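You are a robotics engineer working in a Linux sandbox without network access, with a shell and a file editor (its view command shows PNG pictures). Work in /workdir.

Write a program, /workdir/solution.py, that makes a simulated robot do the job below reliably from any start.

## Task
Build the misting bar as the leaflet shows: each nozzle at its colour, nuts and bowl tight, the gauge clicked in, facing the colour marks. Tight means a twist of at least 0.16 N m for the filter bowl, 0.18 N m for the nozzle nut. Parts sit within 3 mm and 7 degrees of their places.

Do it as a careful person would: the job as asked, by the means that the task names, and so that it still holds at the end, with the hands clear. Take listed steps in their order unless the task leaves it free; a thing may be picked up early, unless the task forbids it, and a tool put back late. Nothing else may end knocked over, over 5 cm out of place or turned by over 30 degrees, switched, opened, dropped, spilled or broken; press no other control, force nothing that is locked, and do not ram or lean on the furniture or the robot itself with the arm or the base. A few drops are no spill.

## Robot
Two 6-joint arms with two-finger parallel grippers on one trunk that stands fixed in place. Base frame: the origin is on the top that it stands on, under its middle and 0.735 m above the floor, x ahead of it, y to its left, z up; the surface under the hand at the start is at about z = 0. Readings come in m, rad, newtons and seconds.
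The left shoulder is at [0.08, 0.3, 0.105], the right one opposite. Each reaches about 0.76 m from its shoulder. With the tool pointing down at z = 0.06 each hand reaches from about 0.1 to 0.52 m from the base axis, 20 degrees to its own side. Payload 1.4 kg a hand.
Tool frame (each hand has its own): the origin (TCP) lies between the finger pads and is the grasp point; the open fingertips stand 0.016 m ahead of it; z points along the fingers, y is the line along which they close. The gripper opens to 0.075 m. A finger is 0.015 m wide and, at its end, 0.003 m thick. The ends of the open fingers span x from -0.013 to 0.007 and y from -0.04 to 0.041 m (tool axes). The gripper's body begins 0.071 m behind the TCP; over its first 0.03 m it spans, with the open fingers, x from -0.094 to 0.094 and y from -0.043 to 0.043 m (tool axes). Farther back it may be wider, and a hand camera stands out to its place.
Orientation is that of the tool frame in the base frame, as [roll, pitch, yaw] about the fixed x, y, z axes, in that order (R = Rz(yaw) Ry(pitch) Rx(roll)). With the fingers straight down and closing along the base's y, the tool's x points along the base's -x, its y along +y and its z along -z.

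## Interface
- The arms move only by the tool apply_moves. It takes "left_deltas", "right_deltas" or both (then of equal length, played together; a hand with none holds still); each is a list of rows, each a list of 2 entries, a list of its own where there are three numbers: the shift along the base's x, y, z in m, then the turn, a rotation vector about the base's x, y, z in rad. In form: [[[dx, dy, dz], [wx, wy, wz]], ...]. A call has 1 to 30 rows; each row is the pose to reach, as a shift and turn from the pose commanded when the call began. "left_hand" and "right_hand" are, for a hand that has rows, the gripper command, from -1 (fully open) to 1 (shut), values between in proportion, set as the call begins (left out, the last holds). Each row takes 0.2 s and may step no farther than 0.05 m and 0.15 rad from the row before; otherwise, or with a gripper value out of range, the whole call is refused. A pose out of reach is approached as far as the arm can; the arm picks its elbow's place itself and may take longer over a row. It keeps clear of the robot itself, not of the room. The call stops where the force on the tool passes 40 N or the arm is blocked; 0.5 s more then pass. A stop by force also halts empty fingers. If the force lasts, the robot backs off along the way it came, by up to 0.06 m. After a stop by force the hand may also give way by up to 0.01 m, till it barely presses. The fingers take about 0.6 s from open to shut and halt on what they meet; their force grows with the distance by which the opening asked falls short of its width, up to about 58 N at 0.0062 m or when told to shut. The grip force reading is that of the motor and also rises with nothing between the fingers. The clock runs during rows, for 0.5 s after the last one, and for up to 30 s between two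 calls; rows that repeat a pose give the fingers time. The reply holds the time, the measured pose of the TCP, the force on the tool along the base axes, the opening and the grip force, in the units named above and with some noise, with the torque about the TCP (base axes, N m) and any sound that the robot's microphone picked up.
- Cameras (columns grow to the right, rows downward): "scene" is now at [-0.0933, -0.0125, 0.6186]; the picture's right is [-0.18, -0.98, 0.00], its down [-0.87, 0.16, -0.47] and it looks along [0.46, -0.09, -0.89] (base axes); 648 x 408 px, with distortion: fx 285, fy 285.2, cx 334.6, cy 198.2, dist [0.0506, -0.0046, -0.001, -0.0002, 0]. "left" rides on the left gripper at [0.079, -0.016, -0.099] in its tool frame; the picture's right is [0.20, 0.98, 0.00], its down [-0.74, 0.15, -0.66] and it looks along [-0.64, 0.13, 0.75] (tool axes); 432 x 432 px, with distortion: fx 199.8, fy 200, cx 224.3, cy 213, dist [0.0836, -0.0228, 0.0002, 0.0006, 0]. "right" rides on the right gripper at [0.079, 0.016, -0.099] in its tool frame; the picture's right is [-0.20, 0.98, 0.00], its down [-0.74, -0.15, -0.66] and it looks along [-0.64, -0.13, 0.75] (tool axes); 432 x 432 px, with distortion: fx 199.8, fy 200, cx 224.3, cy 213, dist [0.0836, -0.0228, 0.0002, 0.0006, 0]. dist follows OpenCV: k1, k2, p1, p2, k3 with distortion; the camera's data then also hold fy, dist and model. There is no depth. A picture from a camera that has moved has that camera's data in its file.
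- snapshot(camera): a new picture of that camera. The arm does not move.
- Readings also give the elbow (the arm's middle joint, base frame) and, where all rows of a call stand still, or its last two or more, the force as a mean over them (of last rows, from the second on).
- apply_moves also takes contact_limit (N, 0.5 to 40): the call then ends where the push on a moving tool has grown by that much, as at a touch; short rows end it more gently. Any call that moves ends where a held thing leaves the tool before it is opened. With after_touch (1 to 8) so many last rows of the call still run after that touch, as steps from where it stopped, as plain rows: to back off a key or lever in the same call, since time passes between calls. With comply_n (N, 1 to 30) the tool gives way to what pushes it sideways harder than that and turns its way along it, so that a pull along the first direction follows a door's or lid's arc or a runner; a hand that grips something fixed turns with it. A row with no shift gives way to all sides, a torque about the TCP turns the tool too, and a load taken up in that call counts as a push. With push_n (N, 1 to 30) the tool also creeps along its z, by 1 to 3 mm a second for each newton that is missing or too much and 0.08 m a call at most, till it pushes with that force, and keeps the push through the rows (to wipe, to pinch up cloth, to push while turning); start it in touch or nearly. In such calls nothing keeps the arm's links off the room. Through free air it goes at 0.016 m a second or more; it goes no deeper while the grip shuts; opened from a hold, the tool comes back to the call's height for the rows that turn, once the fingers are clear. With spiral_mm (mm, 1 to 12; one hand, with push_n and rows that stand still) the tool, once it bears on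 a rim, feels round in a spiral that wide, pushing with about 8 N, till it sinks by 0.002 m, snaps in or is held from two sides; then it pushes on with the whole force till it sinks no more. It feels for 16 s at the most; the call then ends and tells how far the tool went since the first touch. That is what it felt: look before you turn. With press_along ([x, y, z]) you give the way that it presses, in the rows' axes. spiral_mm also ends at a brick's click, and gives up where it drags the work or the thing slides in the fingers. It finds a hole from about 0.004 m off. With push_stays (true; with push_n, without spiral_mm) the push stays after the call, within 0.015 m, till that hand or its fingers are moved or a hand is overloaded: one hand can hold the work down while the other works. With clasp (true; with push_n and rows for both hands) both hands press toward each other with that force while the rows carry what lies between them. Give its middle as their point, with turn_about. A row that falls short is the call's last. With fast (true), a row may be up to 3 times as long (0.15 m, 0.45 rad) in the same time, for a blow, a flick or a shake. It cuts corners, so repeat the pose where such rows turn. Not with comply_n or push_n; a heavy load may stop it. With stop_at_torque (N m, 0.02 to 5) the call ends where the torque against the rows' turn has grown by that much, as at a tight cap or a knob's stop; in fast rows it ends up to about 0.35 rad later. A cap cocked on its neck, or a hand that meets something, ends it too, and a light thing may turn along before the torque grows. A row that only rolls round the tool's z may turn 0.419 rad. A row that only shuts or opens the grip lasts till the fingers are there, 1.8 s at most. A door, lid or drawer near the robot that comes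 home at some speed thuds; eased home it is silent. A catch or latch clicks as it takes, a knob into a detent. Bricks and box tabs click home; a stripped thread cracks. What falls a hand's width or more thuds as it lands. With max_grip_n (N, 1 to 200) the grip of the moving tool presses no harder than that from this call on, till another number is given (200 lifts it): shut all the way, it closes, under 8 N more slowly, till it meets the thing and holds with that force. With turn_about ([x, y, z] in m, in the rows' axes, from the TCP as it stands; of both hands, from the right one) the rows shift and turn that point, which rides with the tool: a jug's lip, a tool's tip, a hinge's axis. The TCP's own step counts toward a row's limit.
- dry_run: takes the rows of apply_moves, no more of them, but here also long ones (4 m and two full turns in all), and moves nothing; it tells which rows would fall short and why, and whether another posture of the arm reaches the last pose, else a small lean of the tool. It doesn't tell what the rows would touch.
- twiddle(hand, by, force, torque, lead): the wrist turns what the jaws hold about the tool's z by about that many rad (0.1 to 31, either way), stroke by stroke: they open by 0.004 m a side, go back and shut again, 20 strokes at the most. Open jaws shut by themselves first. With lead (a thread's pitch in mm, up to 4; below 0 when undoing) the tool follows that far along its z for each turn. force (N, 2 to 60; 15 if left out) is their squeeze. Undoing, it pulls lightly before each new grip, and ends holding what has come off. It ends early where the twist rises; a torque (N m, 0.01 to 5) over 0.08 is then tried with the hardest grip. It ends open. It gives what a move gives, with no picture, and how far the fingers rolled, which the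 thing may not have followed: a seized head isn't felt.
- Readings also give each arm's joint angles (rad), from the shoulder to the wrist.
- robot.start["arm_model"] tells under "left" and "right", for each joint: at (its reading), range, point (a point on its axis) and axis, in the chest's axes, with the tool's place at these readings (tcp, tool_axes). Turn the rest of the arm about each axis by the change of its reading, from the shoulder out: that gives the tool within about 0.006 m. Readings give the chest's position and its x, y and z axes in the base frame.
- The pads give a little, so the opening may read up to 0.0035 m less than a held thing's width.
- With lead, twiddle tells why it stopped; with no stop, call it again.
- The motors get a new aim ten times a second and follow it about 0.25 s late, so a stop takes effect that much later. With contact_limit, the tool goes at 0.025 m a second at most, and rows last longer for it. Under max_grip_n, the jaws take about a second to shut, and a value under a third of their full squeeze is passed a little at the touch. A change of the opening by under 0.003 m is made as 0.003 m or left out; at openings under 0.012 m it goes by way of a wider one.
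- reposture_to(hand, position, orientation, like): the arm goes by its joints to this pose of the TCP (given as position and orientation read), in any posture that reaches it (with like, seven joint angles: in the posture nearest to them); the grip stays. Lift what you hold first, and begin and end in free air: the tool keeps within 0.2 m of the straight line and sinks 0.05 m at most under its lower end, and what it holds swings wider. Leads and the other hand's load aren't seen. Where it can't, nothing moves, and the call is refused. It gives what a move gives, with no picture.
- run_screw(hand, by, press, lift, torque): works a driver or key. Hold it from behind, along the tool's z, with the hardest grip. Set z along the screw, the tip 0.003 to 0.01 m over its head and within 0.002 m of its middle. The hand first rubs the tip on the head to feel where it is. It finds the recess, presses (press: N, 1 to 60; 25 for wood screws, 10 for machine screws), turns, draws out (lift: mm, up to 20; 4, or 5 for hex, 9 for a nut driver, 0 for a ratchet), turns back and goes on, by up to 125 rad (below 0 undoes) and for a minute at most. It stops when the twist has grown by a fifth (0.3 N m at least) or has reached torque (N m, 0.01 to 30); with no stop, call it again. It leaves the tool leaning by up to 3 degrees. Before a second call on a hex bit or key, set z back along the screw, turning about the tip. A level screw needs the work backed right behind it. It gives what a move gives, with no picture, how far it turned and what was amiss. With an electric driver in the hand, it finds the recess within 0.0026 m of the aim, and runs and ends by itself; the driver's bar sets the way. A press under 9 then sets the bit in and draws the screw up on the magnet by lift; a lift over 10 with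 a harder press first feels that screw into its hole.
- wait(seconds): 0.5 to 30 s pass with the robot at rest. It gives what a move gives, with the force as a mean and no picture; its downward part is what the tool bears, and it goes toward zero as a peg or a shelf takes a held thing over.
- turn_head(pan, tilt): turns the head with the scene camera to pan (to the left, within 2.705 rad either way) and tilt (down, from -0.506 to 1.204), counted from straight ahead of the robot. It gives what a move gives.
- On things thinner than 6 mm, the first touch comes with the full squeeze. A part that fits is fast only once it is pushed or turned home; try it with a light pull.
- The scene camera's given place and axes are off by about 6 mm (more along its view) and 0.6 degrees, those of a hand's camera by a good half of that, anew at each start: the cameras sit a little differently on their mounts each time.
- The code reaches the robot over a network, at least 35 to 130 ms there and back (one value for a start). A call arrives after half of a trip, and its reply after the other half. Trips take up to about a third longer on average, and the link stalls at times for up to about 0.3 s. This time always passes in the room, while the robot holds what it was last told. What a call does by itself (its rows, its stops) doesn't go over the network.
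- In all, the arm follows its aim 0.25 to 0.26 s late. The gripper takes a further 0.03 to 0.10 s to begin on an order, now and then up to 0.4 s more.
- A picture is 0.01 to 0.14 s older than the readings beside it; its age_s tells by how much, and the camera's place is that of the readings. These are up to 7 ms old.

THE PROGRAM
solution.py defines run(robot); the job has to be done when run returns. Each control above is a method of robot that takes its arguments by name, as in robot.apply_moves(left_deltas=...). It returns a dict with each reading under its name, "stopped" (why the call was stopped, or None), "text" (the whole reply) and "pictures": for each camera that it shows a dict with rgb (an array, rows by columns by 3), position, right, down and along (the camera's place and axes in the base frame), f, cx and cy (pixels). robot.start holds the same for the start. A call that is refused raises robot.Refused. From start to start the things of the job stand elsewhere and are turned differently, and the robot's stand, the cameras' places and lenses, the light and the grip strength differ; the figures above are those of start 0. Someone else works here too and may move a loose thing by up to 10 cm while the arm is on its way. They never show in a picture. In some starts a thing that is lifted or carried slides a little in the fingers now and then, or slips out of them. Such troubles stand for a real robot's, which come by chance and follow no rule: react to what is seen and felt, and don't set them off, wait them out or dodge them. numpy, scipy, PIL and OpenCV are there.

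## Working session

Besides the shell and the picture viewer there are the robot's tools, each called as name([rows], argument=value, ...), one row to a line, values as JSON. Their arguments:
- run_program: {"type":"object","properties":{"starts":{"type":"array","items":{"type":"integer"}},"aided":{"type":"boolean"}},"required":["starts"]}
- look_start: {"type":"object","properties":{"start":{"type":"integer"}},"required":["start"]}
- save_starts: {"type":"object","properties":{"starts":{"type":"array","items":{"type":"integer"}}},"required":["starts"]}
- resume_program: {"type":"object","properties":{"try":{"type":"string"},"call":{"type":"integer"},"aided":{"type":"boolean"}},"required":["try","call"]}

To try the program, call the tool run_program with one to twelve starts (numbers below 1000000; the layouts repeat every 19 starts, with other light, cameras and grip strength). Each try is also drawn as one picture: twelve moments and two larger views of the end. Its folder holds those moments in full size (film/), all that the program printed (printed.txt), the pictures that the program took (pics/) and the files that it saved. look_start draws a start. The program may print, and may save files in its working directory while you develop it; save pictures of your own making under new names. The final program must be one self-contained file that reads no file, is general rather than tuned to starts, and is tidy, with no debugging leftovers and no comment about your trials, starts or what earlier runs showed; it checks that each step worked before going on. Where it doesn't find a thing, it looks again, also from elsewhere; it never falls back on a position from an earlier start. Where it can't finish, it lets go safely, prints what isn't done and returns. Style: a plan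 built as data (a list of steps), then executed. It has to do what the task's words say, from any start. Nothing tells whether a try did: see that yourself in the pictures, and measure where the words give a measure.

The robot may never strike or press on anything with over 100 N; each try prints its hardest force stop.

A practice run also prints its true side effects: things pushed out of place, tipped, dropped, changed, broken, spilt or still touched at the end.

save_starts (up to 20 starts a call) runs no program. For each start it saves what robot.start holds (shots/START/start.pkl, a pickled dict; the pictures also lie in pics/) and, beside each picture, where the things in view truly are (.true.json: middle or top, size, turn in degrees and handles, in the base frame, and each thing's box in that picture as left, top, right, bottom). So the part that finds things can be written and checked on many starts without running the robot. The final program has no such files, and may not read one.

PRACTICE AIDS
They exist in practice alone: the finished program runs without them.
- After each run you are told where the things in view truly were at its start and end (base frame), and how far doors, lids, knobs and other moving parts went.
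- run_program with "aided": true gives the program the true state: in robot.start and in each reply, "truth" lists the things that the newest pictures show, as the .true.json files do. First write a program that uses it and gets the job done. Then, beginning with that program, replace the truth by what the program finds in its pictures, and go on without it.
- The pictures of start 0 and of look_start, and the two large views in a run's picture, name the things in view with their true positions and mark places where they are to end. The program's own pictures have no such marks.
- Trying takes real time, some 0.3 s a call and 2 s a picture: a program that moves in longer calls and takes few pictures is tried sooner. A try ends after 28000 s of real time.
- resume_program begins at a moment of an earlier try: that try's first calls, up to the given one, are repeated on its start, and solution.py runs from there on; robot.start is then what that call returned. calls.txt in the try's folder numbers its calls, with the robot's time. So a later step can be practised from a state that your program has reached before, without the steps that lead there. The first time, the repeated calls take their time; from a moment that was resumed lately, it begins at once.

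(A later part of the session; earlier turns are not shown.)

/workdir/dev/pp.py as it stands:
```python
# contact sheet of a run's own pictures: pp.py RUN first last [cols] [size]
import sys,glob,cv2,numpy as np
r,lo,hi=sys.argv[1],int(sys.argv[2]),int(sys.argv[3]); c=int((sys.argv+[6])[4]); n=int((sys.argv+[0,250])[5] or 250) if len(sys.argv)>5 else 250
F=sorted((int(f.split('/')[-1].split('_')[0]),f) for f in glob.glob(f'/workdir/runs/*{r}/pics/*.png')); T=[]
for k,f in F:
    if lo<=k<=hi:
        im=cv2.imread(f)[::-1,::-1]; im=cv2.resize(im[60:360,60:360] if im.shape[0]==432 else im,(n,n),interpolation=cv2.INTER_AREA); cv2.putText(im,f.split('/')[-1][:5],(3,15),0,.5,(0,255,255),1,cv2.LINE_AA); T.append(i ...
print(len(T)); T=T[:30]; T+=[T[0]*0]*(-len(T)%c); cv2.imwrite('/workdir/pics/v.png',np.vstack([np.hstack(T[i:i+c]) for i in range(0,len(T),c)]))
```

run_program(starts=[116,135,133,134,136,138,140,143,146,148,151])

```text
start 116: the program ran to its end; ended at 2005 s after 976 calls; force stops 0; side effects: none; picture: runs/030_start116/film.png
truly, at the start (base frame, m): filter screen middle [0.27, 0.231, 0.036], turned -172.0 degrees; thimble strainer middle [0.23, 0.091, 0.02], turned 48.0 degrees; red mist nozzle middle [0.236, -0.391, 0.025], turned -113.0 degrees; thimble strainer middle [0.156, 0.15, 0.02], turned -165.0 degrees; yellow mist nozzle middle [0.222, -0.31, 0.025], turned -59.0 degrees; thimble strainer middle [0.131, 0.053, 0.007], turned -3.0 degrees; green mist nozzle middle [0.187, -0.494, 0.016], turned 144.0 degrees; thimble strainer middle [0.345, 0.169, 0.02], turned 61.0 degrees; blue mist nozzle middle [0.195, -0.345, 0.033], turned -90.0 degrees; filter bowl middle [0.274, 0.314, 0.033], turned 167.0 degrees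; pressure gauge middle [0.441, 0.238, 0.019], turned -103.0 degrees; nozzle nut middle [0.283, -0.307, 0.02], turned -118.0 degrees; nozzle nut middle [0.258, -0.473, 0.02], turned 169.0 degrees; nozzle nut middle [0.355, -0.356, 0.02], turned -14.0 degrees; nozzle nut middle [0.342, -0.411, 0.02], turned 28.0 degrees; yellow t-shirt middle [0.287, -0.611, 0.031], its own corners (two of the hem, then the upper outer ends) [[0.298, -0.643, 0.009], [0.305, -0.617, 0.001], [0.373, -0.553, 0.001], [0.187, -0.638, 0.002]], the middle of its top edge [0.27, -0.567, 0.002], 21% lying open
truly, at the end (base frame, m): filter screen middle [0.324, 0.07, 0.095], turned -172.0 degrees; red mist nozzle middle [0.324, -0.058, 0.095], turned -108.0 degrees; yellow mist nozzle middle [0.324, -0.114, 0.095], turned -72.0 degrees; green mist nozzle middle [0.324, -0.17, 0.095], turned 26.0 degrees; blue mist nozzle middle [0.324, -0.226, 0.095], turned -88.0 degrees; filter bowl middle [0.324, 0.07, 0.099], turned -110.0 degrees; pressure gauge middle [0.325, 0.002, 0.095], turned -89.0 degrees; nozzle nut middle [0.325, -0.058, 0.079], turned 69.0 degrees; nozzle nut middle [0.325, -0.226, 0.079], turned -19.0 degrees; nozzle nut middle [0.325, -0.114, 0.079], turned 159.0 degrees; nozzle nut middle [0.325, -0.17, 0.079], turned -139.0 degrees
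gauge clicked in, facing the marks: the gauge does not go in
The misting bar is built.

start 135: the program ran to its end; ended at 1862 s after 845 calls; force stops 0; side effects: none; picture: runs/030_start135/film.png
truly, at the start (base frame, m): filter screen middle [0.27, 0.231, 0.036], turned -172.0 degrees; thimble strainer middle [0.23, 0.091, 0.02], turned 48.0 degrees; red mist nozzle middle [0.236, -0.391, 0.025], turned -113.0 degrees; thimble strainer middle [0.156, 0.15, 0.02], turned -165.0 degrees; yellow mist nozzle middle [0.222, -0.31, 0.025], turned -59.0 degrees; thimble strainer middle [0.131, 0.053, 0.007], turned -3.0 degrees; green mist nozzle middle [0.187, -0.494, 0.016], turned 144.0 degrees; thimble strainer middle [0.345, 0.169, 0.02], turned 61.0 degrees; blue mist nozzle middle [0.195, -0.345, 0.033], turned -90.0 degrees; filter bowl middle [0.274, 0.314, 0.033], turned 167.0 degrees; pressure gauge middle [0.441, 0.238, 0.019], turned -103.0 degrees; nozzle nut middle [0.283, -0.307, 0.02], turned -118.0 degrees; nozzle nut middle [0.258, -0.473, 0.02], turned 169.0 degrees; nozzle nut middle [0.355, -0.356, 0.02], turned -14.0 degrees; nozzle nut middle [0.342, -0.411, 0.02], turned 28.0 degrees; yellow t-shirt middle [0.287, -0.611, 0.031], its own corners (two of the hem, then the upper outer ends) [[0.298, -0.643, 0.009], [0.305, -0.617, 0.001], [0.373, -0.553, 0.001], [0.187, -0.638, 0.002]], the middle of its top edge [0.27, -0.567, 0.002], 21% lying open
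truly, at the end (base frame, m): filter screen middle [0.324, 0.07, 0.095], turned 175.0 degrees; red mist nozzle middle [0.324, -0.058, 0.095], turned -105.0 degrees; yellow mist nozzle middle [0.324, -0.114, 0.095], turned -56.0 degrees; green mist nozzle middle [0.324, -0.171, 0.095], turned 9.0 degrees; blue mist nozzle middle [0.324, -0.226, 0.095], turned -87.0 degrees; filter bowl middle [0.325, 0.07, 0.099], turned -116.0 degrees; pressure gauge middle [0.165, 0.089, 0.027], turned 106.0 degrees; nozzle nut middle [0.325, -0.058, 0.079], turned 55.0 degrees; nozzle nut middle [0.324, -0.226, 0.079], turned -17.0 degrees; nozzle nut middle [0.324, -0.114, 0.079], turned 155.0 degrees; nozzle nut middle [0.324, -0.17, 0.079], turned -158.0 degrees
bowl screwed over the screen: the bowl is not where it was
gauge clicked in, facing the marks: the gauge is not where it was
gauge clicked in, facing the marks: there is no way to take the gauge
gauge clicked in, facing the marks: there is no way to take the gauge
gauge clicked in, facing the marks: there is no way to take the gauge
gauge clicked in, facing the marks: there is no way to take the gauge
gauge clicked in, facing the marks: there is no way to take the gauge
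gauge clicked in, facing the marks: there is no way to take the gauge
gauge clicked in, facing the marks: there is no way to take the gauge
gauge clicked in, facing the marks: there is no way to take the gauge
gauge clicked in, facing the marks: there is no way to take the gauge
gauge clicked in, facing the marks: there is no way to take the gauge
gauge clicked in, facing the marks: there is no way to take the gauge
gauge clicked in, facing the marks: there is no way to take the gauge
gauge clicked in, facing the marks: there is no way to take the gauge
Not done: gauge clicked in, facing the marks

start 133: the program ran to its end; ended at 1894 s after 860 calls; force stops 0; side effects: none; picture: runs/030_start133/film.png
truly, at the start (base frame, m): filter screen middle [0.222, 0.119, 0.036], turned -11.0 degrees; thimble strainer middle [0.307, 0.239, 0.02], turned -88.0 degrees; red mist nozzle middle [0.292, -0.364, 0.025], turned 70.0 degrees; thimble strainer middle [0.202, 0.2, 0.02], turned 98.0 degrees; yellow mist nozzle middle [0.206, -0.284, 0.016], turned -66.0 degrees; thimble strainer middle [0.168, 0.202, 0.011], turned -76.0 degrees; green mist nozzle middle [0.304, -0.406, 0.025], turned 21.0 degrees; thimble strainer middle [0.193, 0.314, 0.02], turned -158.0 degrees; blue mist nozzle middle [0.279, -0.302, 0.025], turned -166.0 degrees; filter bowl middle [0.397, 0.304, 0.033], turned 38.0 degrees; pressure gauge middle [0.465, 0.25, 0.047], turned -65.0 degrees; nozzle nut middle [0.352, -0.257, 0.02], turned 88.0 degrees; nozzle nut middle [0.344, -0.374, 0.02], turned -100.0 degrees; nozzle nut middle [0.401, -0.298, 0.02], turned 70.0 degrees; nozzle nut middle [0.497, -0.32, 0.02], turned 89.0 degrees; yellow t-shirt middle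 [0.337, -0.561, 0.031], its own corners (two of the hem, then the upper outer ends) [[0.348, -0.593, 0.009], [0.355, -0.567, 0.001], [0.423, -0.503, 0.001], [0.237, -0.588, 0.002]], the middle of its top edge [0.32, -0.517, 0.002], 21% lying open
truly, at the end (base frame, m): filter screen middle [0.375, 0.12, 0.095], turned -2.0 degrees; red mist nozzle middle [0.374, -0.008, 0.095], turned 89.0 degrees; yellow mist nozzle middle [0.374, -0.064, 0.095], turned 46.0 degrees; green mist nozzle middle [0.374, -0.12, 0.095], turned 47.0 degrees; blue mist nozzle middle [0.375, -0.176, 0.095], turned -165.0 degrees; filter bowl middle [0.375, 0.12, 0.099], turned 85.0 degrees; pressure gauge middle [0.375, 0.052, 0.095], turned -89.0 degrees; nozzle nut middle [0.375, -0.008, 0.079], turned -70.0 degrees; nozzle nut middle [0.375, -0.176, 0.079], turned 70.0 degrees; nozzle nut middle [0.375, -0.064, 0.079], turned -107.0 degrees; nozzle nut middle [0.375, -0.12, 0.079], turned -93.0 degrees
bowl screwed over the screen: the bowl slipped out of the fingers
strainer in the red port: the strainer is not in its place
strainer in the blue port: the left arm was stopped: stopped in row 1 (left hand): the held thing left the tool
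strainer in the blue port: there is no room for the fingers at the strainer
The misting bar is built.

start 134: the program ran to its end; ended at 1670 s after 793 calls; force stops 0; side effects: none; picture: runs/030_start134/film.png
truly, at the start (base frame, m): filter screen middle [0.313, 0.251, 0.036], turned 96.0 degrees; thimble strainer middle [0.27, 0.273, 0.02], turned -15.0 degrees; red mist nozzle middle [0.286, -0.403, 0.016], turned -123.0 degrees; thimble strainer middle [0.184, 0.129, 0.011], turned 55.0 degrees; yellow mist nozzle middle [0.288, -0.314, 0.025], turned -131.0 degrees; thimble strainer middle [0.298, 0.128, 0.02], turned 104.0 degrees; thimble strainer middle [0.32, 0.293, 0.02], turned 34.0 degrees; blue mist nozzle middle [0.223, -0.349, 0.025], turned -18.0 degrees; filter bowl middle [0.395, 0.29, 0.039], turned -90.0 degrees; pressure gauge middle [0.501, 0.236, 0.019], turned -90.0 degrees; nozzle nut middle [0.314, -0.36, 0.02], turned 100.0 degrees; nozzle nut middle [0.367, -0.432, 0.02], turned -166.0 degrees; nozzle nut middle [0.399, -0.365, 0.02], turned 73.0 degrees; misting bar middle [0.37, -0.066, 0.044], turned -90.0 degrees; misting bar work board middle [0.355, -0.07, 0.015], turned -90.0 degrees; yellow t-shirt middle [0.337, -0.611, 0.031], its own corners (two of the hem, then the upper outer ends) [[0.348, -0.643, 0.009], [0.355, -0.617, 0.001], [0.423, -0.553, 0.001], [0.237, -0.638, 0.002]], the middle of its top edge [0.32, -0.567, 0.002], 21% lying open
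truly, at the end (base frame, m): filter screen middle [0.374, 0.07, 0.095], turned 89.0 degrees; red mist nozzle middle [0.375, -0.058, 0.095], turned 49.0 degrees; yellow mist nozzle middle [0.375, -0.114, 0.095], turned -114.0 degrees; green mist nozzle middle [0.375, -0.17, 0.095], turned 117.0 degrees; blue mist nozzle middle [0.375, -0.227, 0.095], turned -11.0 degrees; filter bowl middle [0.375, 0.07, 0.099], turned -96.0 degrees; pressure gauge middle [0.375, 0.002, 0.095], turned -89.0 degrees; nozzle nut middle [0.375, -0.058, 0.079], turned -72.0 degrees; nozzle nut middle [0.375, -0.17, 0.079], turned 18.0 degrees; nozzle nut middle [0.375, -0.114, 0.079], turned -109.0 degrees; nozzle nut middle [0.375, -0.226, 0.079], turned 110.0 degrees
The misting bar is built.

start 136: the program ran to its end; ended at 1882 s after 907 calls; force stops 0; side effects: none; picture: runs/030_start136/film.png
truly, at the start (base frame, m): filter screen middle [0.277, 0.284, 0.036], turned -63.0 degrees; thimble strainer middle [0.351, 0.298, 0.02], turned -176.0 degrees; red mist nozzle middle [0.152, -0.315, 0.016], turned -83.0 degrees; thimble strainer middle [0.232, 0.206, 0.02], turned -15.0 degrees; yellow mist nozzle middle [0.267, -0.238, 0.025], turned -80.0 degrees; thimble strainer middle [0.353, 0.333, 0.02], turned -28.0 degrees; green mist nozzle middle [0.224, -0.383, 0.025], turned -84.0 degrees; thimble strainer middle [0.249, 0.383, 0.02], turned 172.0 degrees; blue mist nozzle middle [0.155, -0.265, 0.016], turned 76.0 degrees; filter bowl middle [0.301, 0.393, 0.033], turned -7.0 degrees; pressure gauge middle [0.479, 0.365, 0.017], turned 7.0 degrees; nozzle nut middle [0.318, -0.264, 0.02], turned -100.0 degrees; nozzle nut middle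 [0.302, -0.331, 0.02], turned -107.0 degrees; nozzle nut middle [0.412, -0.196, 0.02], turned 28.0 degrees; nozzle nut middle [0.456, -0.362, 0.02], turned 79.0 degrees; yellow t-shirt middle [0.287, -0.511, 0.031], its own corners (two of the hem, then the upper outer ends) [[0.298, -0.543, 0.009], [0.305, -0.517, 0.001], [0.373, -0.453, 0.001], [0.187, -0.538, 0.002]], the middle of its top edge [0.27, -0.467, 0.002], 21% lying open
truly, at the end (base frame, m): filter screen middle [0.324, 0.169, 0.095], turned -63.0 degrees; red mist nozzle middle [0.324, 0.042, 0.095], turned 168.0 degrees; yellow mist nozzle middle [0.323, -0.015, 0.095], turned -84.0 degrees; green mist nozzle middle [0.323, -0.07, 0.095], turned -34.0 degrees; blue mist nozzle middle [0.324, -0.126, 0.095], turned -156.0 degrees; filter bowl middle [0.324, 0.17, 0.099], turned -121.0 degrees; pressure gauge middle [0.324, 0.102, 0.095], turned -91.0 degrees; nozzle nut middle [0.324, -0.014, 0.079], turned 68.0 degrees; nozzle nut middle [0.324, -0.07, 0.079], turned 76.0 degrees; nozzle nut middle [0.324, 0.042, 0.079], turned -139.0 degrees; nozzle nut middle [0.324, -0.126, 0.079], turned -85.0 degrees
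the red nozzle is hard to see between the fingers
blue nozzle on its strainer: the fingers missed the blue nozzle
The misting bar is built.

start 138: the program ran to its end; ended at 1793 s after 869 calls; force stops 0; side effects: none; picture: runs/030_start138/film.png
truly, at the start (base frame, m): filter screen middle [0.194, 0.062, 0.036], turned 171.0 degrees; thimble strainer middle [0.34, 0.153, 0.02], turned -60.0 degrees; thimble strainer middle [0.412, 0.215, 0.02], turned 158.0 degrees; yellow mist nozzle middle [0.269, -0.283, 0.025], turned -57.0 degrees; thimble strainer middle [0.176, 0.175, 0.011], turned -115.0 degrees; thimble strainer middle [0.206, 0.116, 0.02], turned -128.0 degrees; blue mist nozzle middle [0.219, -0.322, 0.025], turned -119.0 degrees; filter bowl middle [0.37, 0.277, 0.033], turned 175.0 degrees; pressure gauge middle [0.49, 0.241, 0.019], turned 22.0 degrees; nozzle nut middle [0.285, -0.358, 0.02], turned -108.0 degrees; nozzle nut middle [0.299, -0.461, 0.02], turned 41.0 degrees; nozzle nut middle [0.454, -0.329, 0.02], turned 167.0 degrees; nozzle nut middle [0.402, -0.389, 0.02], turned 16.0 degrees; misting bar middle [0.37, -0.066, 0.044], turned -90.0 degrees; misting bar work board middle [0.355, -0.07, 0.015], turned -90.0 degrees; misting bar leaflet middle [0.637, -0.07, 0.133], turned -90.0 degrees
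truly, at the end (base frame, m): filter screen middle [0.375, 0.069, 0.095], turned 179.0 degrees; red mist nozzle middle [0.374, -0.058, 0.095], turned -56.0 degrees; yellow mist nozzle middle [0.374, -0.114, 0.095], turned -61.0 degrees; green mist nozzle middle [0.374, -0.17, 0.095], turned -43.0 degrees; blue mist nozzle middle [0.374, -0.226, 0.095], turned -119.0 degrees; filter bowl middle [0.375, 0.07, 0.099], turned 116.0 degrees; pressure gauge middle [0.375, 0.002, 0.095], turned -91.0 degrees; nozzle nut middle [0.374, -0.114, 0.079], turned 62.0 degrees; nozzle nut middle [0.374, -0.226, 0.079], turned -139.0 degrees; nozzle nut middle [0.375, -0.058, 0.079], turned -12.0 degrees; nozzle nut middle [0.374, -0.17, 0.079], turned -176.0 degrees
bowl screwed over the screen: the bowl is not where it was
gauge clicked in, facing the marks: the gauge does not go in
The misting bar is built.

start 140: the program ran to its end; ended at 1665 s after 803 calls; force stops 0; side effects: none; picture: runs/030_start140/film.png
truly, at the start (base frame, m): filter screen middle [0.34, 0.188, 0.036], turned -79.0 degrees; thimble strainer middle [0.275, 0.115, 0.02], turned 136.0 degrees; red mist nozzle middle [0.245, -0.445, 0.033], turned -90.0 degrees; thimble strainer middle [0.242, 0.068, 0.02], turned 136.0 degrees; yellow mist nozzle middle [0.28, -0.341, 0.025], turned 93.0 degrees; thimble strainer middle [0.167, 0.055, 0.011], turned 176.0 degrees; green mist nozzle middle [0.293, -0.49, 0.025], turned 32.0 degrees; thimble strainer middle [0.205, 0.232, 0.02], turned 75.0 degrees; blue mist nozzle middle [0.275, -0.407, 0.025], turned -75.0 degrees; filter bowl middle [0.395, 0.24, 0.039], turned -90.0 degrees; pressure gauge middle [0.501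, 0.187, 0.019], turned -71.0 degrees; nozzle nut middle [0.37, -0.364, 0.02], turned 87.0 degrees; nozzle nut middle [0.312, -0.537, 0.02], turned -167.0 degrees; nozzle nut middle [0.462, -0.415, 0.02], turned -172.0 degrees; nozzle nut middle [0.465, -0.527, 0.02], turned 20.0 degrees; yellow t-shirt middle [0.337, -0.661, 0.031], its own corners (two of the hem, then the upper outer ends) [[0.348, -0.693, 0.009], [0.355, -0.667, 0.001], [0.423, -0.603, 0.001], [0.237, -0.688, 0.002]], the middle of its top edge [0.32, -0.617, 0.002], 21% lying open
truly, at the end (base frame, m): filter screen middle [0.375, 0.019, 0.095], turned -88.0 degrees; red mist nozzle middle [0.374, -0.109, 0.095], turned -51.0 degrees; yellow mist nozzle middle [0.374, -0.165, 0.095], turned 92.0 degrees; green mist nozzle middle [0.374, -0.221, 0.095], turned 51.0 degrees; blue mist nozzle middle [0.374, -0.277, 0.095], turned -70.0 degrees; filter bowl middle [0.375, 0.019, 0.099], turned -98.0 degrees; pressure gauge middle [0.375, -0.049, 0.095], turned -91.0 degrees; nozzle nut middle [0.375, -0.109, 0.079], turned -100.0 degrees; nozzle nut middle [0.374, -0.277, 0.079], turned 1.0 degrees; nozzle nut middle [0.374, -0.165, 0.079], turned 6.0 degrees; nozzle nut middle [0.374, -0.221, 0.079], turned -176.0 degrees
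The misting bar is built.

start 143: the program ran to its end; ended at 1923 s after 902 calls; force stops 0; side effects: none; picture: runs/030_start143/film.png
truly, at the start (base frame, m): filter screen middle [0.274, 0.129, 0.036], turned 33.0 degrees; thimble strainer middle [0.363, 0.11, 0.02], turned 1.0 degrees; thimble strainer middle [0.172, 0.166, 0.011], turned -175.0 degrees; yellow mist nozzle middle [0.273, -0.342, 0.016], turned -115.0 degrees; thimble strainer middle [0.299, 0.039, 0.02], turned -98.0 degrees; green mist nozzle middle [0.226, -0.533, 0.025], turned -149.0 degrees; thimble strainer middle [0.238, 0.046, 0.02], turned 76.0 degrees; blue mist nozzle middle [0.279, -0.407, 0.025], turned 107.0 degrees; filter bowl middle [0.378, 0.202, 0.033], turned -92.0 degrees; pressure gauge middle [0.438, 0.172, 0.019], turned 177.0 degrees; nozzle nut middle [0.311, -0.342, 0.02], turned -114.0 degrees; nozzle nut middle [0.38, -0.516, 0.02], turned -45.0 degrees; nozzle nut middle [0.463, -0.37, 0.02], turned -91.0 degrees; nozzle nut middle [0.48, -0.426, 0.02], turned -155.0 degrees; misting bar middle [0.37, -0.116, 0.044], turned -90.0 degrees; misting bar work board middle [0.355, -0.12, 0.015], turned -90.0 degrees
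truly, at the end (base frame, m): filter screen middle [0.375, 0.019, 0.095], turned 32.0 degrees; red mist nozzle middle [0.374, -0.108, 0.095], turned 97.0 degrees; yellow mist nozzle middle [0.374, -0.164, 0.095], turned 2.0 degrees; green mist nozzle middle [0.374, -0.22, 0.095], turned -109.0 degrees; blue mist nozzle middle [0.374, -0.276, 0.095], turned 109.0 degrees; filter bowl middle [0.375, 0.02, 0.099], turned 78.0 degrees; pressure gauge middle [0.375, -0.048, 0.095], turned -89.0 degrees; nozzle nut middle [0.375, -0.108, 0.079], turned 65.0 degrees; nozzle nut middle [0.375, -0.276, 0.079], turned 125.0 degrees; nozzle nut middle [0.375, -0.164, 0.079], turned 91.0 degrees; nozzle nut middle [0.375, -0.22, 0.079], turned 15.0 degrees
The misting bar is built.

start 146: the program ran to its end; ended at 1886 s after 897 calls; force stops 0; side effects: none; picture: runs/030_start146/film.png
truly, at the start (base frame, m): filter screen middle [0.33, 0.553, 0.036], turned 59.0 degrees; thimble strainer middle [0.277, 0.393, 0.02], turned 6.0 degrees; red mist nozzle middle [0.207, -0.13, 0.016], turned 88.0 degrees; yellow mist nozzle middle [0.217, -0.05, 0.025], turned 38.0 degrees; thimble strainer middle [0.159, 0.56, 0.011], turned -139.0 degrees; green mist nozzle middle [0.281, -0.163, 0.025], turned 108.0 degrees; thimble strainer middle [0.15, 0.485, 0.011], turned -110.0 degrees; blue mist nozzle middle [0.245, -0.095, 0.033], turned -90.0 degrees; filter bowl middle [0.395, 0.54, 0.039], turned -90.0 degrees; pressure gauge middle [0.52, 0.503, 0.02], turned 107.0 degrees; nozzle nut middle [0.301, -0.06, 0.02], turned -95.0 degrees; nozzle nut middle [0.371, -0.229, 0.02], turned 155.0 degrees; nozzle nut middle [0.466, -0.068, 0.02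], turned -25.0 degrees; nozzle nut middle [0.496, -0.129, 0.02], turned 135.0 degrees; yellow t-shirt middle [0.337, -0.361, 0.031], its own corners (two of the hem, then the upper outer ends) [[0.348, -0.393, 0.009], [0.355, -0.367, 0.001], [0.423, -0.303, 0.001], [0.237, -0.388, 0.002]], the middle of its top edge [0.32, -0.317, 0.002], 21% lying open
truly, at the end (base frame, m): filter screen middle [0.374, 0.319, 0.095], turned 52.0 degrees; red mist nozzle middle [0.374, 0.192, 0.095], turned -129.0 degrees; yellow mist nozzle middle [0.374, 0.135, 0.095], turned 37.0 degrees; green mist nozzle middle [0.374, 0.08, 0.095], turned 106.0 degrees; blue mist nozzle middle [0.373, 0.024, 0.095], turned -81.0 degrees; filter bowl middle [0.375, 0.32, 0.099], turned -93.0 degrees; pressure gauge middle [0.374, 0.252, 0.095], turned -90.0 degrees; nozzle nut middle [0.374, 0.192, 0.079], turned 65.0 degrees; nozzle nut middle [0.374, 0.024, 0.079], turned -27.0 degrees; nozzle nut middle [0.374, 0.136, 0.079], turned 152.0 degrees; nozzle nut middle [0.374, 0.08, 0.079], turned -49.0 degrees
strainer in the blue port: the strainer is not where it was
yellow nozzle on its strainer: the fingers missed the yellow nozzle
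yellow nozzle on its strainer: the yellow nozzle slipped out of the fingers
The misting bar is built.

start 148: the program ran to its end; ended at 1695 s after 811 calls; force stops 0; side effects: none; picture: runs/030_start148/film.png
truly, at the start (base frame, m): filter screen middle [0.163, 0.236, 0.011], turned -95.0 degrees; red mist nozzle middle [0.272, -0.291, 0.025], turned 19.0 degrees; thimble strainer middle [0.403, 0.367, 0.02], turned 135.0 degrees; yellow mist nozzle middle [0.28, -0.189, 0.025], turned -64.0 degrees; thimble strainer middle [0.21, 0.175, 0.02], turned -113.0 degrees; blue mist nozzle middle [0.297, -0.244, 0.025], turned -147.0 degrees; filter bowl middle [0.314, 0.373, 0.033], turned 46.0 degrees; pressure gauge middle [0.486, 0.353, 0.019], turned -26.0 degrees; nozzle nut middle [0.355, -0.235, 0.02], turned -90.0 degrees; nozzle nut middle [0.355, -0.351, 0.02], turned 127.0 degrees; nozzle nut middle [0.502, -0.254, 0.02], turned -132.0 degrees; nozzle nut middle [0.408, -0.282, 0.02], turned 162.0 degrees; yellow t-shirt middle [0.337, -0.511, 0.031], its own corners (two of the hem, then the upper outer ends) [[0.348, -0.543, 0.009], [0.355, -0.517, 0.001], [0.423, -0.453, 0.001], [0.237, -0.538, 0.002]], the middle of its top edge [0.32, -0.467, 0.002], 21% lying open; misting bar middle [0.37, 0.034, 0.044], turned -90.0 degrees; misting bar work board middle [0.355, 0.03, 0.015], turned -90.0 degrees; misting bar leaflet middle [0.645, 0.008, 0.133], turned -89.0 degrees
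truly, at the end (base frame, m): filter screen middle [0.374, 0.17, 0.095], turned 153.0 degrees; red mist nozzle middle [0.375, 0.042, 0.095], turned 61.0 degrees; yellow mist nozzle middle [0.375, -0.015, 0.095], turned -59.0 degrees; green mist nozzle middle [0.374, -0.07, 0.095], turned -18.0 degrees; blue mist nozzle middle [0.374, -0.126, 0.095], turned -149.0 degrees; filter bowl middle [0.375, 0.17, 0.099], turned -98.0 degrees; pressure gauge middle [0.375, 0.102, 0.095], turned -91.0 degrees; nozzle nut middle [0.375, 0.042, 0.079], turned 96.0 degrees; nozzle nut middle [0.375, -0.126, 0.079], turned -50.0 degrees; nozzle nut middle [0.375, -0.014, 0.079], turned 67.0 degrees; nozzle nut middle [0.375, -0.07, 0.079], turned -19.0 degrees
gauge clicked in, facing the marks: the gauge slipped out of the fingers
The misting bar is built.

start 151: the program ran to its end; ended at 1678 s after 803 calls; force stops 0; side effects: none; picture: runs/030_start151/film.png
truly, at the start (base frame, m): filter screen middle [0.161, 0.002, 0.027], turned 60.0 degrees; thimble strainer middle [0.411, 0.174, 0.02], turned -100.0 degrees; red mist nozzle middle [0.224, -0.477, 0.025], turned -108.0 degrees; thimble strainer middle [0.163, 0.199, 0.011], turned 114.0 degrees; yellow mist nozzle middle [0.245, -0.345, 0.033], turned -90.0 degrees; thimble strainer middle [0.32, 0.233, 0.02], turned 62.0 degrees; green mist nozzle middle [0.291, -0.54, 0.025], turned -171.0 degrees; thimble strainer middle [0.248, 0.011, 0.02], turned 63.0 degrees; blue mist nozzle middle [0.278, -0.361, 0.025], turned -22.0 degrees; filter bowl middle [0.395, 0.24, 0.039], turned -90.0 degrees; pressure gauge middle [0.536, 0.204, 0.014], turned -42.0 degrees; nozzle nut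 middle [0.344, -0.399, 0.02], turned 17.0 degrees; nozzle nut middle [0.331, -0.533, 0.02], turned 104.0 degrees; nozzle nut middle [0.483, -0.37, 0.02], turned 93.0 degrees; nozzle nut middle [0.389, -0.518, 0.02], turned -133.0 degrees; yellow t-shirt middle [0.337, -0.661, 0.031], its own corners (two of the hem, then the upper outer ends) [[0.348, -0.693, 0.009], [0.355, -0.667, 0.001], [0.423, -0.603, 0.001], [0.237, -0.688, 0.002]], the middle of its top edge [0.32, -0.617, 0.002], 21% lying open
truly, at the end (base frame, m): filter screen middle [0.375, 0.02, 0.095], turned 84.0 degrees; red mist nozzle middle [0.374, -0.108, 0.095], turned -108.0 degrees; yellow mist nozzle middle [0.374, -0.164, 0.095], turned -75.0 degrees; green mist nozzle middle [0.374, -0.22, 0.095], turned -160.0 degrees; blue mist nozzle middle [0.375, -0.276, 0.095], turned -43.0 degrees; filter bowl middle [0.375, 0.02, 0.099], turned -114.0 degrees; pressure gauge middle [0.375, -0.048, 0.095], turned -91.0 degrees; nozzle nut middle [0.375, -0.164, 0.079], turned -166.0 degrees; nozzle nut middle [0.375, -0.276, 0.079], turned -94.0 degrees; nozzle nut middle [0.375, -0.108, 0.079], turned -80.0 degrees; nozzle nut middle [0.375, -0.22, 0.079], turned 43.0 degrees
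the bowl is hard to see between the fingers
strainer in the yellow port: the strainer is not where it was
strainer in the blue port: the strainer is not where it was
strainer in the blue port: the strainer is not where it was
strainer in the blue port: the strainer is not where it was
The misting bar is built.
```

```bash
cd /workdir; cmp solution.py runs/030_start151/solution.py && echo "solution.py is the tested file"; python3 - <<'E'
import glob,cv2,numpy as np
T=[]
for d in sorted(glob.glob('/workdir/runs/030_start*')):
    im=cv2.imread(sorted(glob.glob(d+'/film/*'))[-1]); h=cv2.cvtColor(im,cv2.COLOR_BGR2HSV)
    m=((h[...,0]>100)&(h[...,0]<125)&(h[...,1]>130)&(h[...,2]>90)); y,x=np.nonzero(m); cx,cy=int(np.median(x)),int(np.median(y))
    im=cv2.copyMakeBorder(im,200,200,200,200,0)[cy+200-65:cy+200+75,cx+200-160:cx+200+80]
    im=cv2.resize(im,(300,175),interpolation=cv2.INTER_CUBIC); cv2.putText(im,d[-3:],(4,18),0,.6,(0,255,255),2); T.append(im)
F=sorted(glob.glob('/workdir/runs/030_start135/pics/*.png'),key=lambda f:int(f.split('/')[-1].split('_')[0]))
T+=[T[0]*0]*(-len(T)%4); A=np.vstack([np.hstack(T[i:i+4]) for i in range(0,len(T),4)])
cv2.imwrite('/workdir/pics/ends.png',A); print([f.split('/')[-1][:6] for f in F[-52:]])
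E
python3 dev/pp.py 030_start135 835 905 8 150
```

```text
solution.py is the tested file
['655_ri', '659_ri', '662_ri', '665_ri', '668_ri', '678_ri', '680_ri', '721_ri', '723_ri', '728_ri', '730_ri', '733_ri', '737_ri', '739_ri', '750_ri', '752_ri', '789_le', '792_le', '799_le', '801_le', '804_le', '808_le', '811_le', '814_le', '820_le', '822_le', '825_le', '831_le', '834_le', '837_le', '841_le', '843_le', '846_le', '853_le', '856_le', '859_le', '865_le', '869_le', '878_ri', '881_le', '883_le', '885_le', '887_le', '890_le', '892_le', '894_le', '896_le', '898_le', '900_le', '902_le', '904_le', '906_le']
22
```

View /workdir/pics/ends.png

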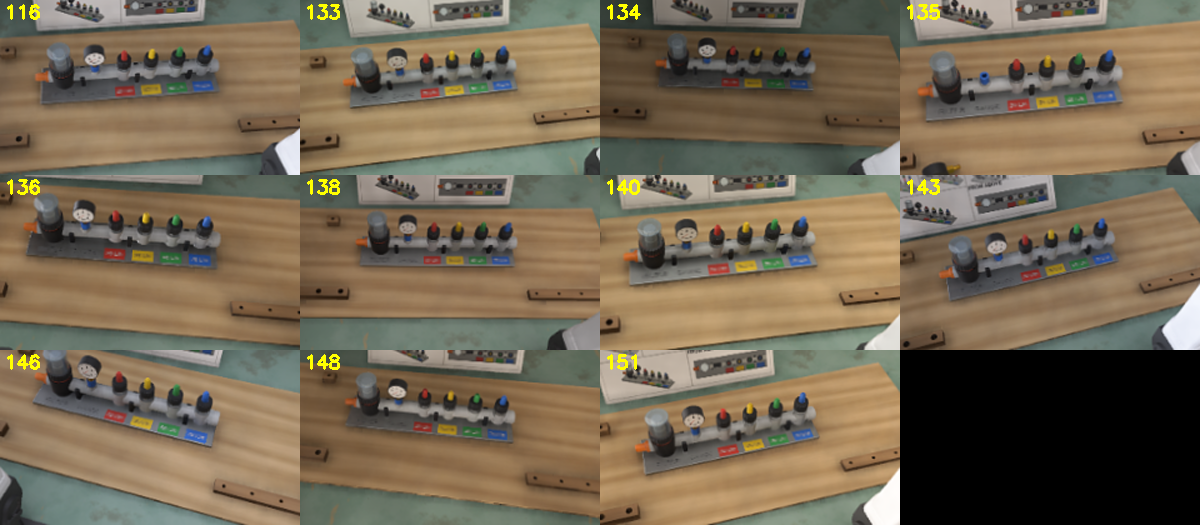

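View /workdir/pics/v.png

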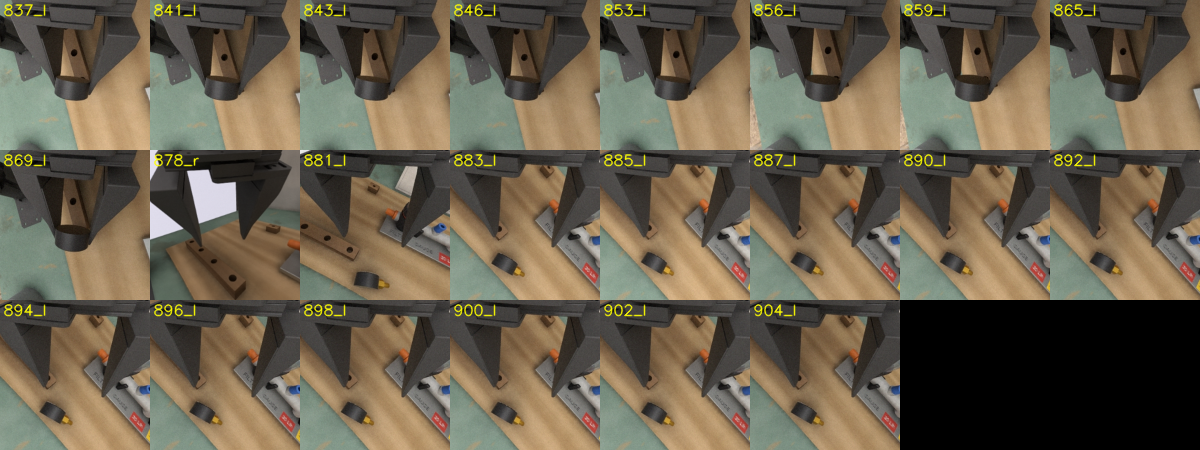

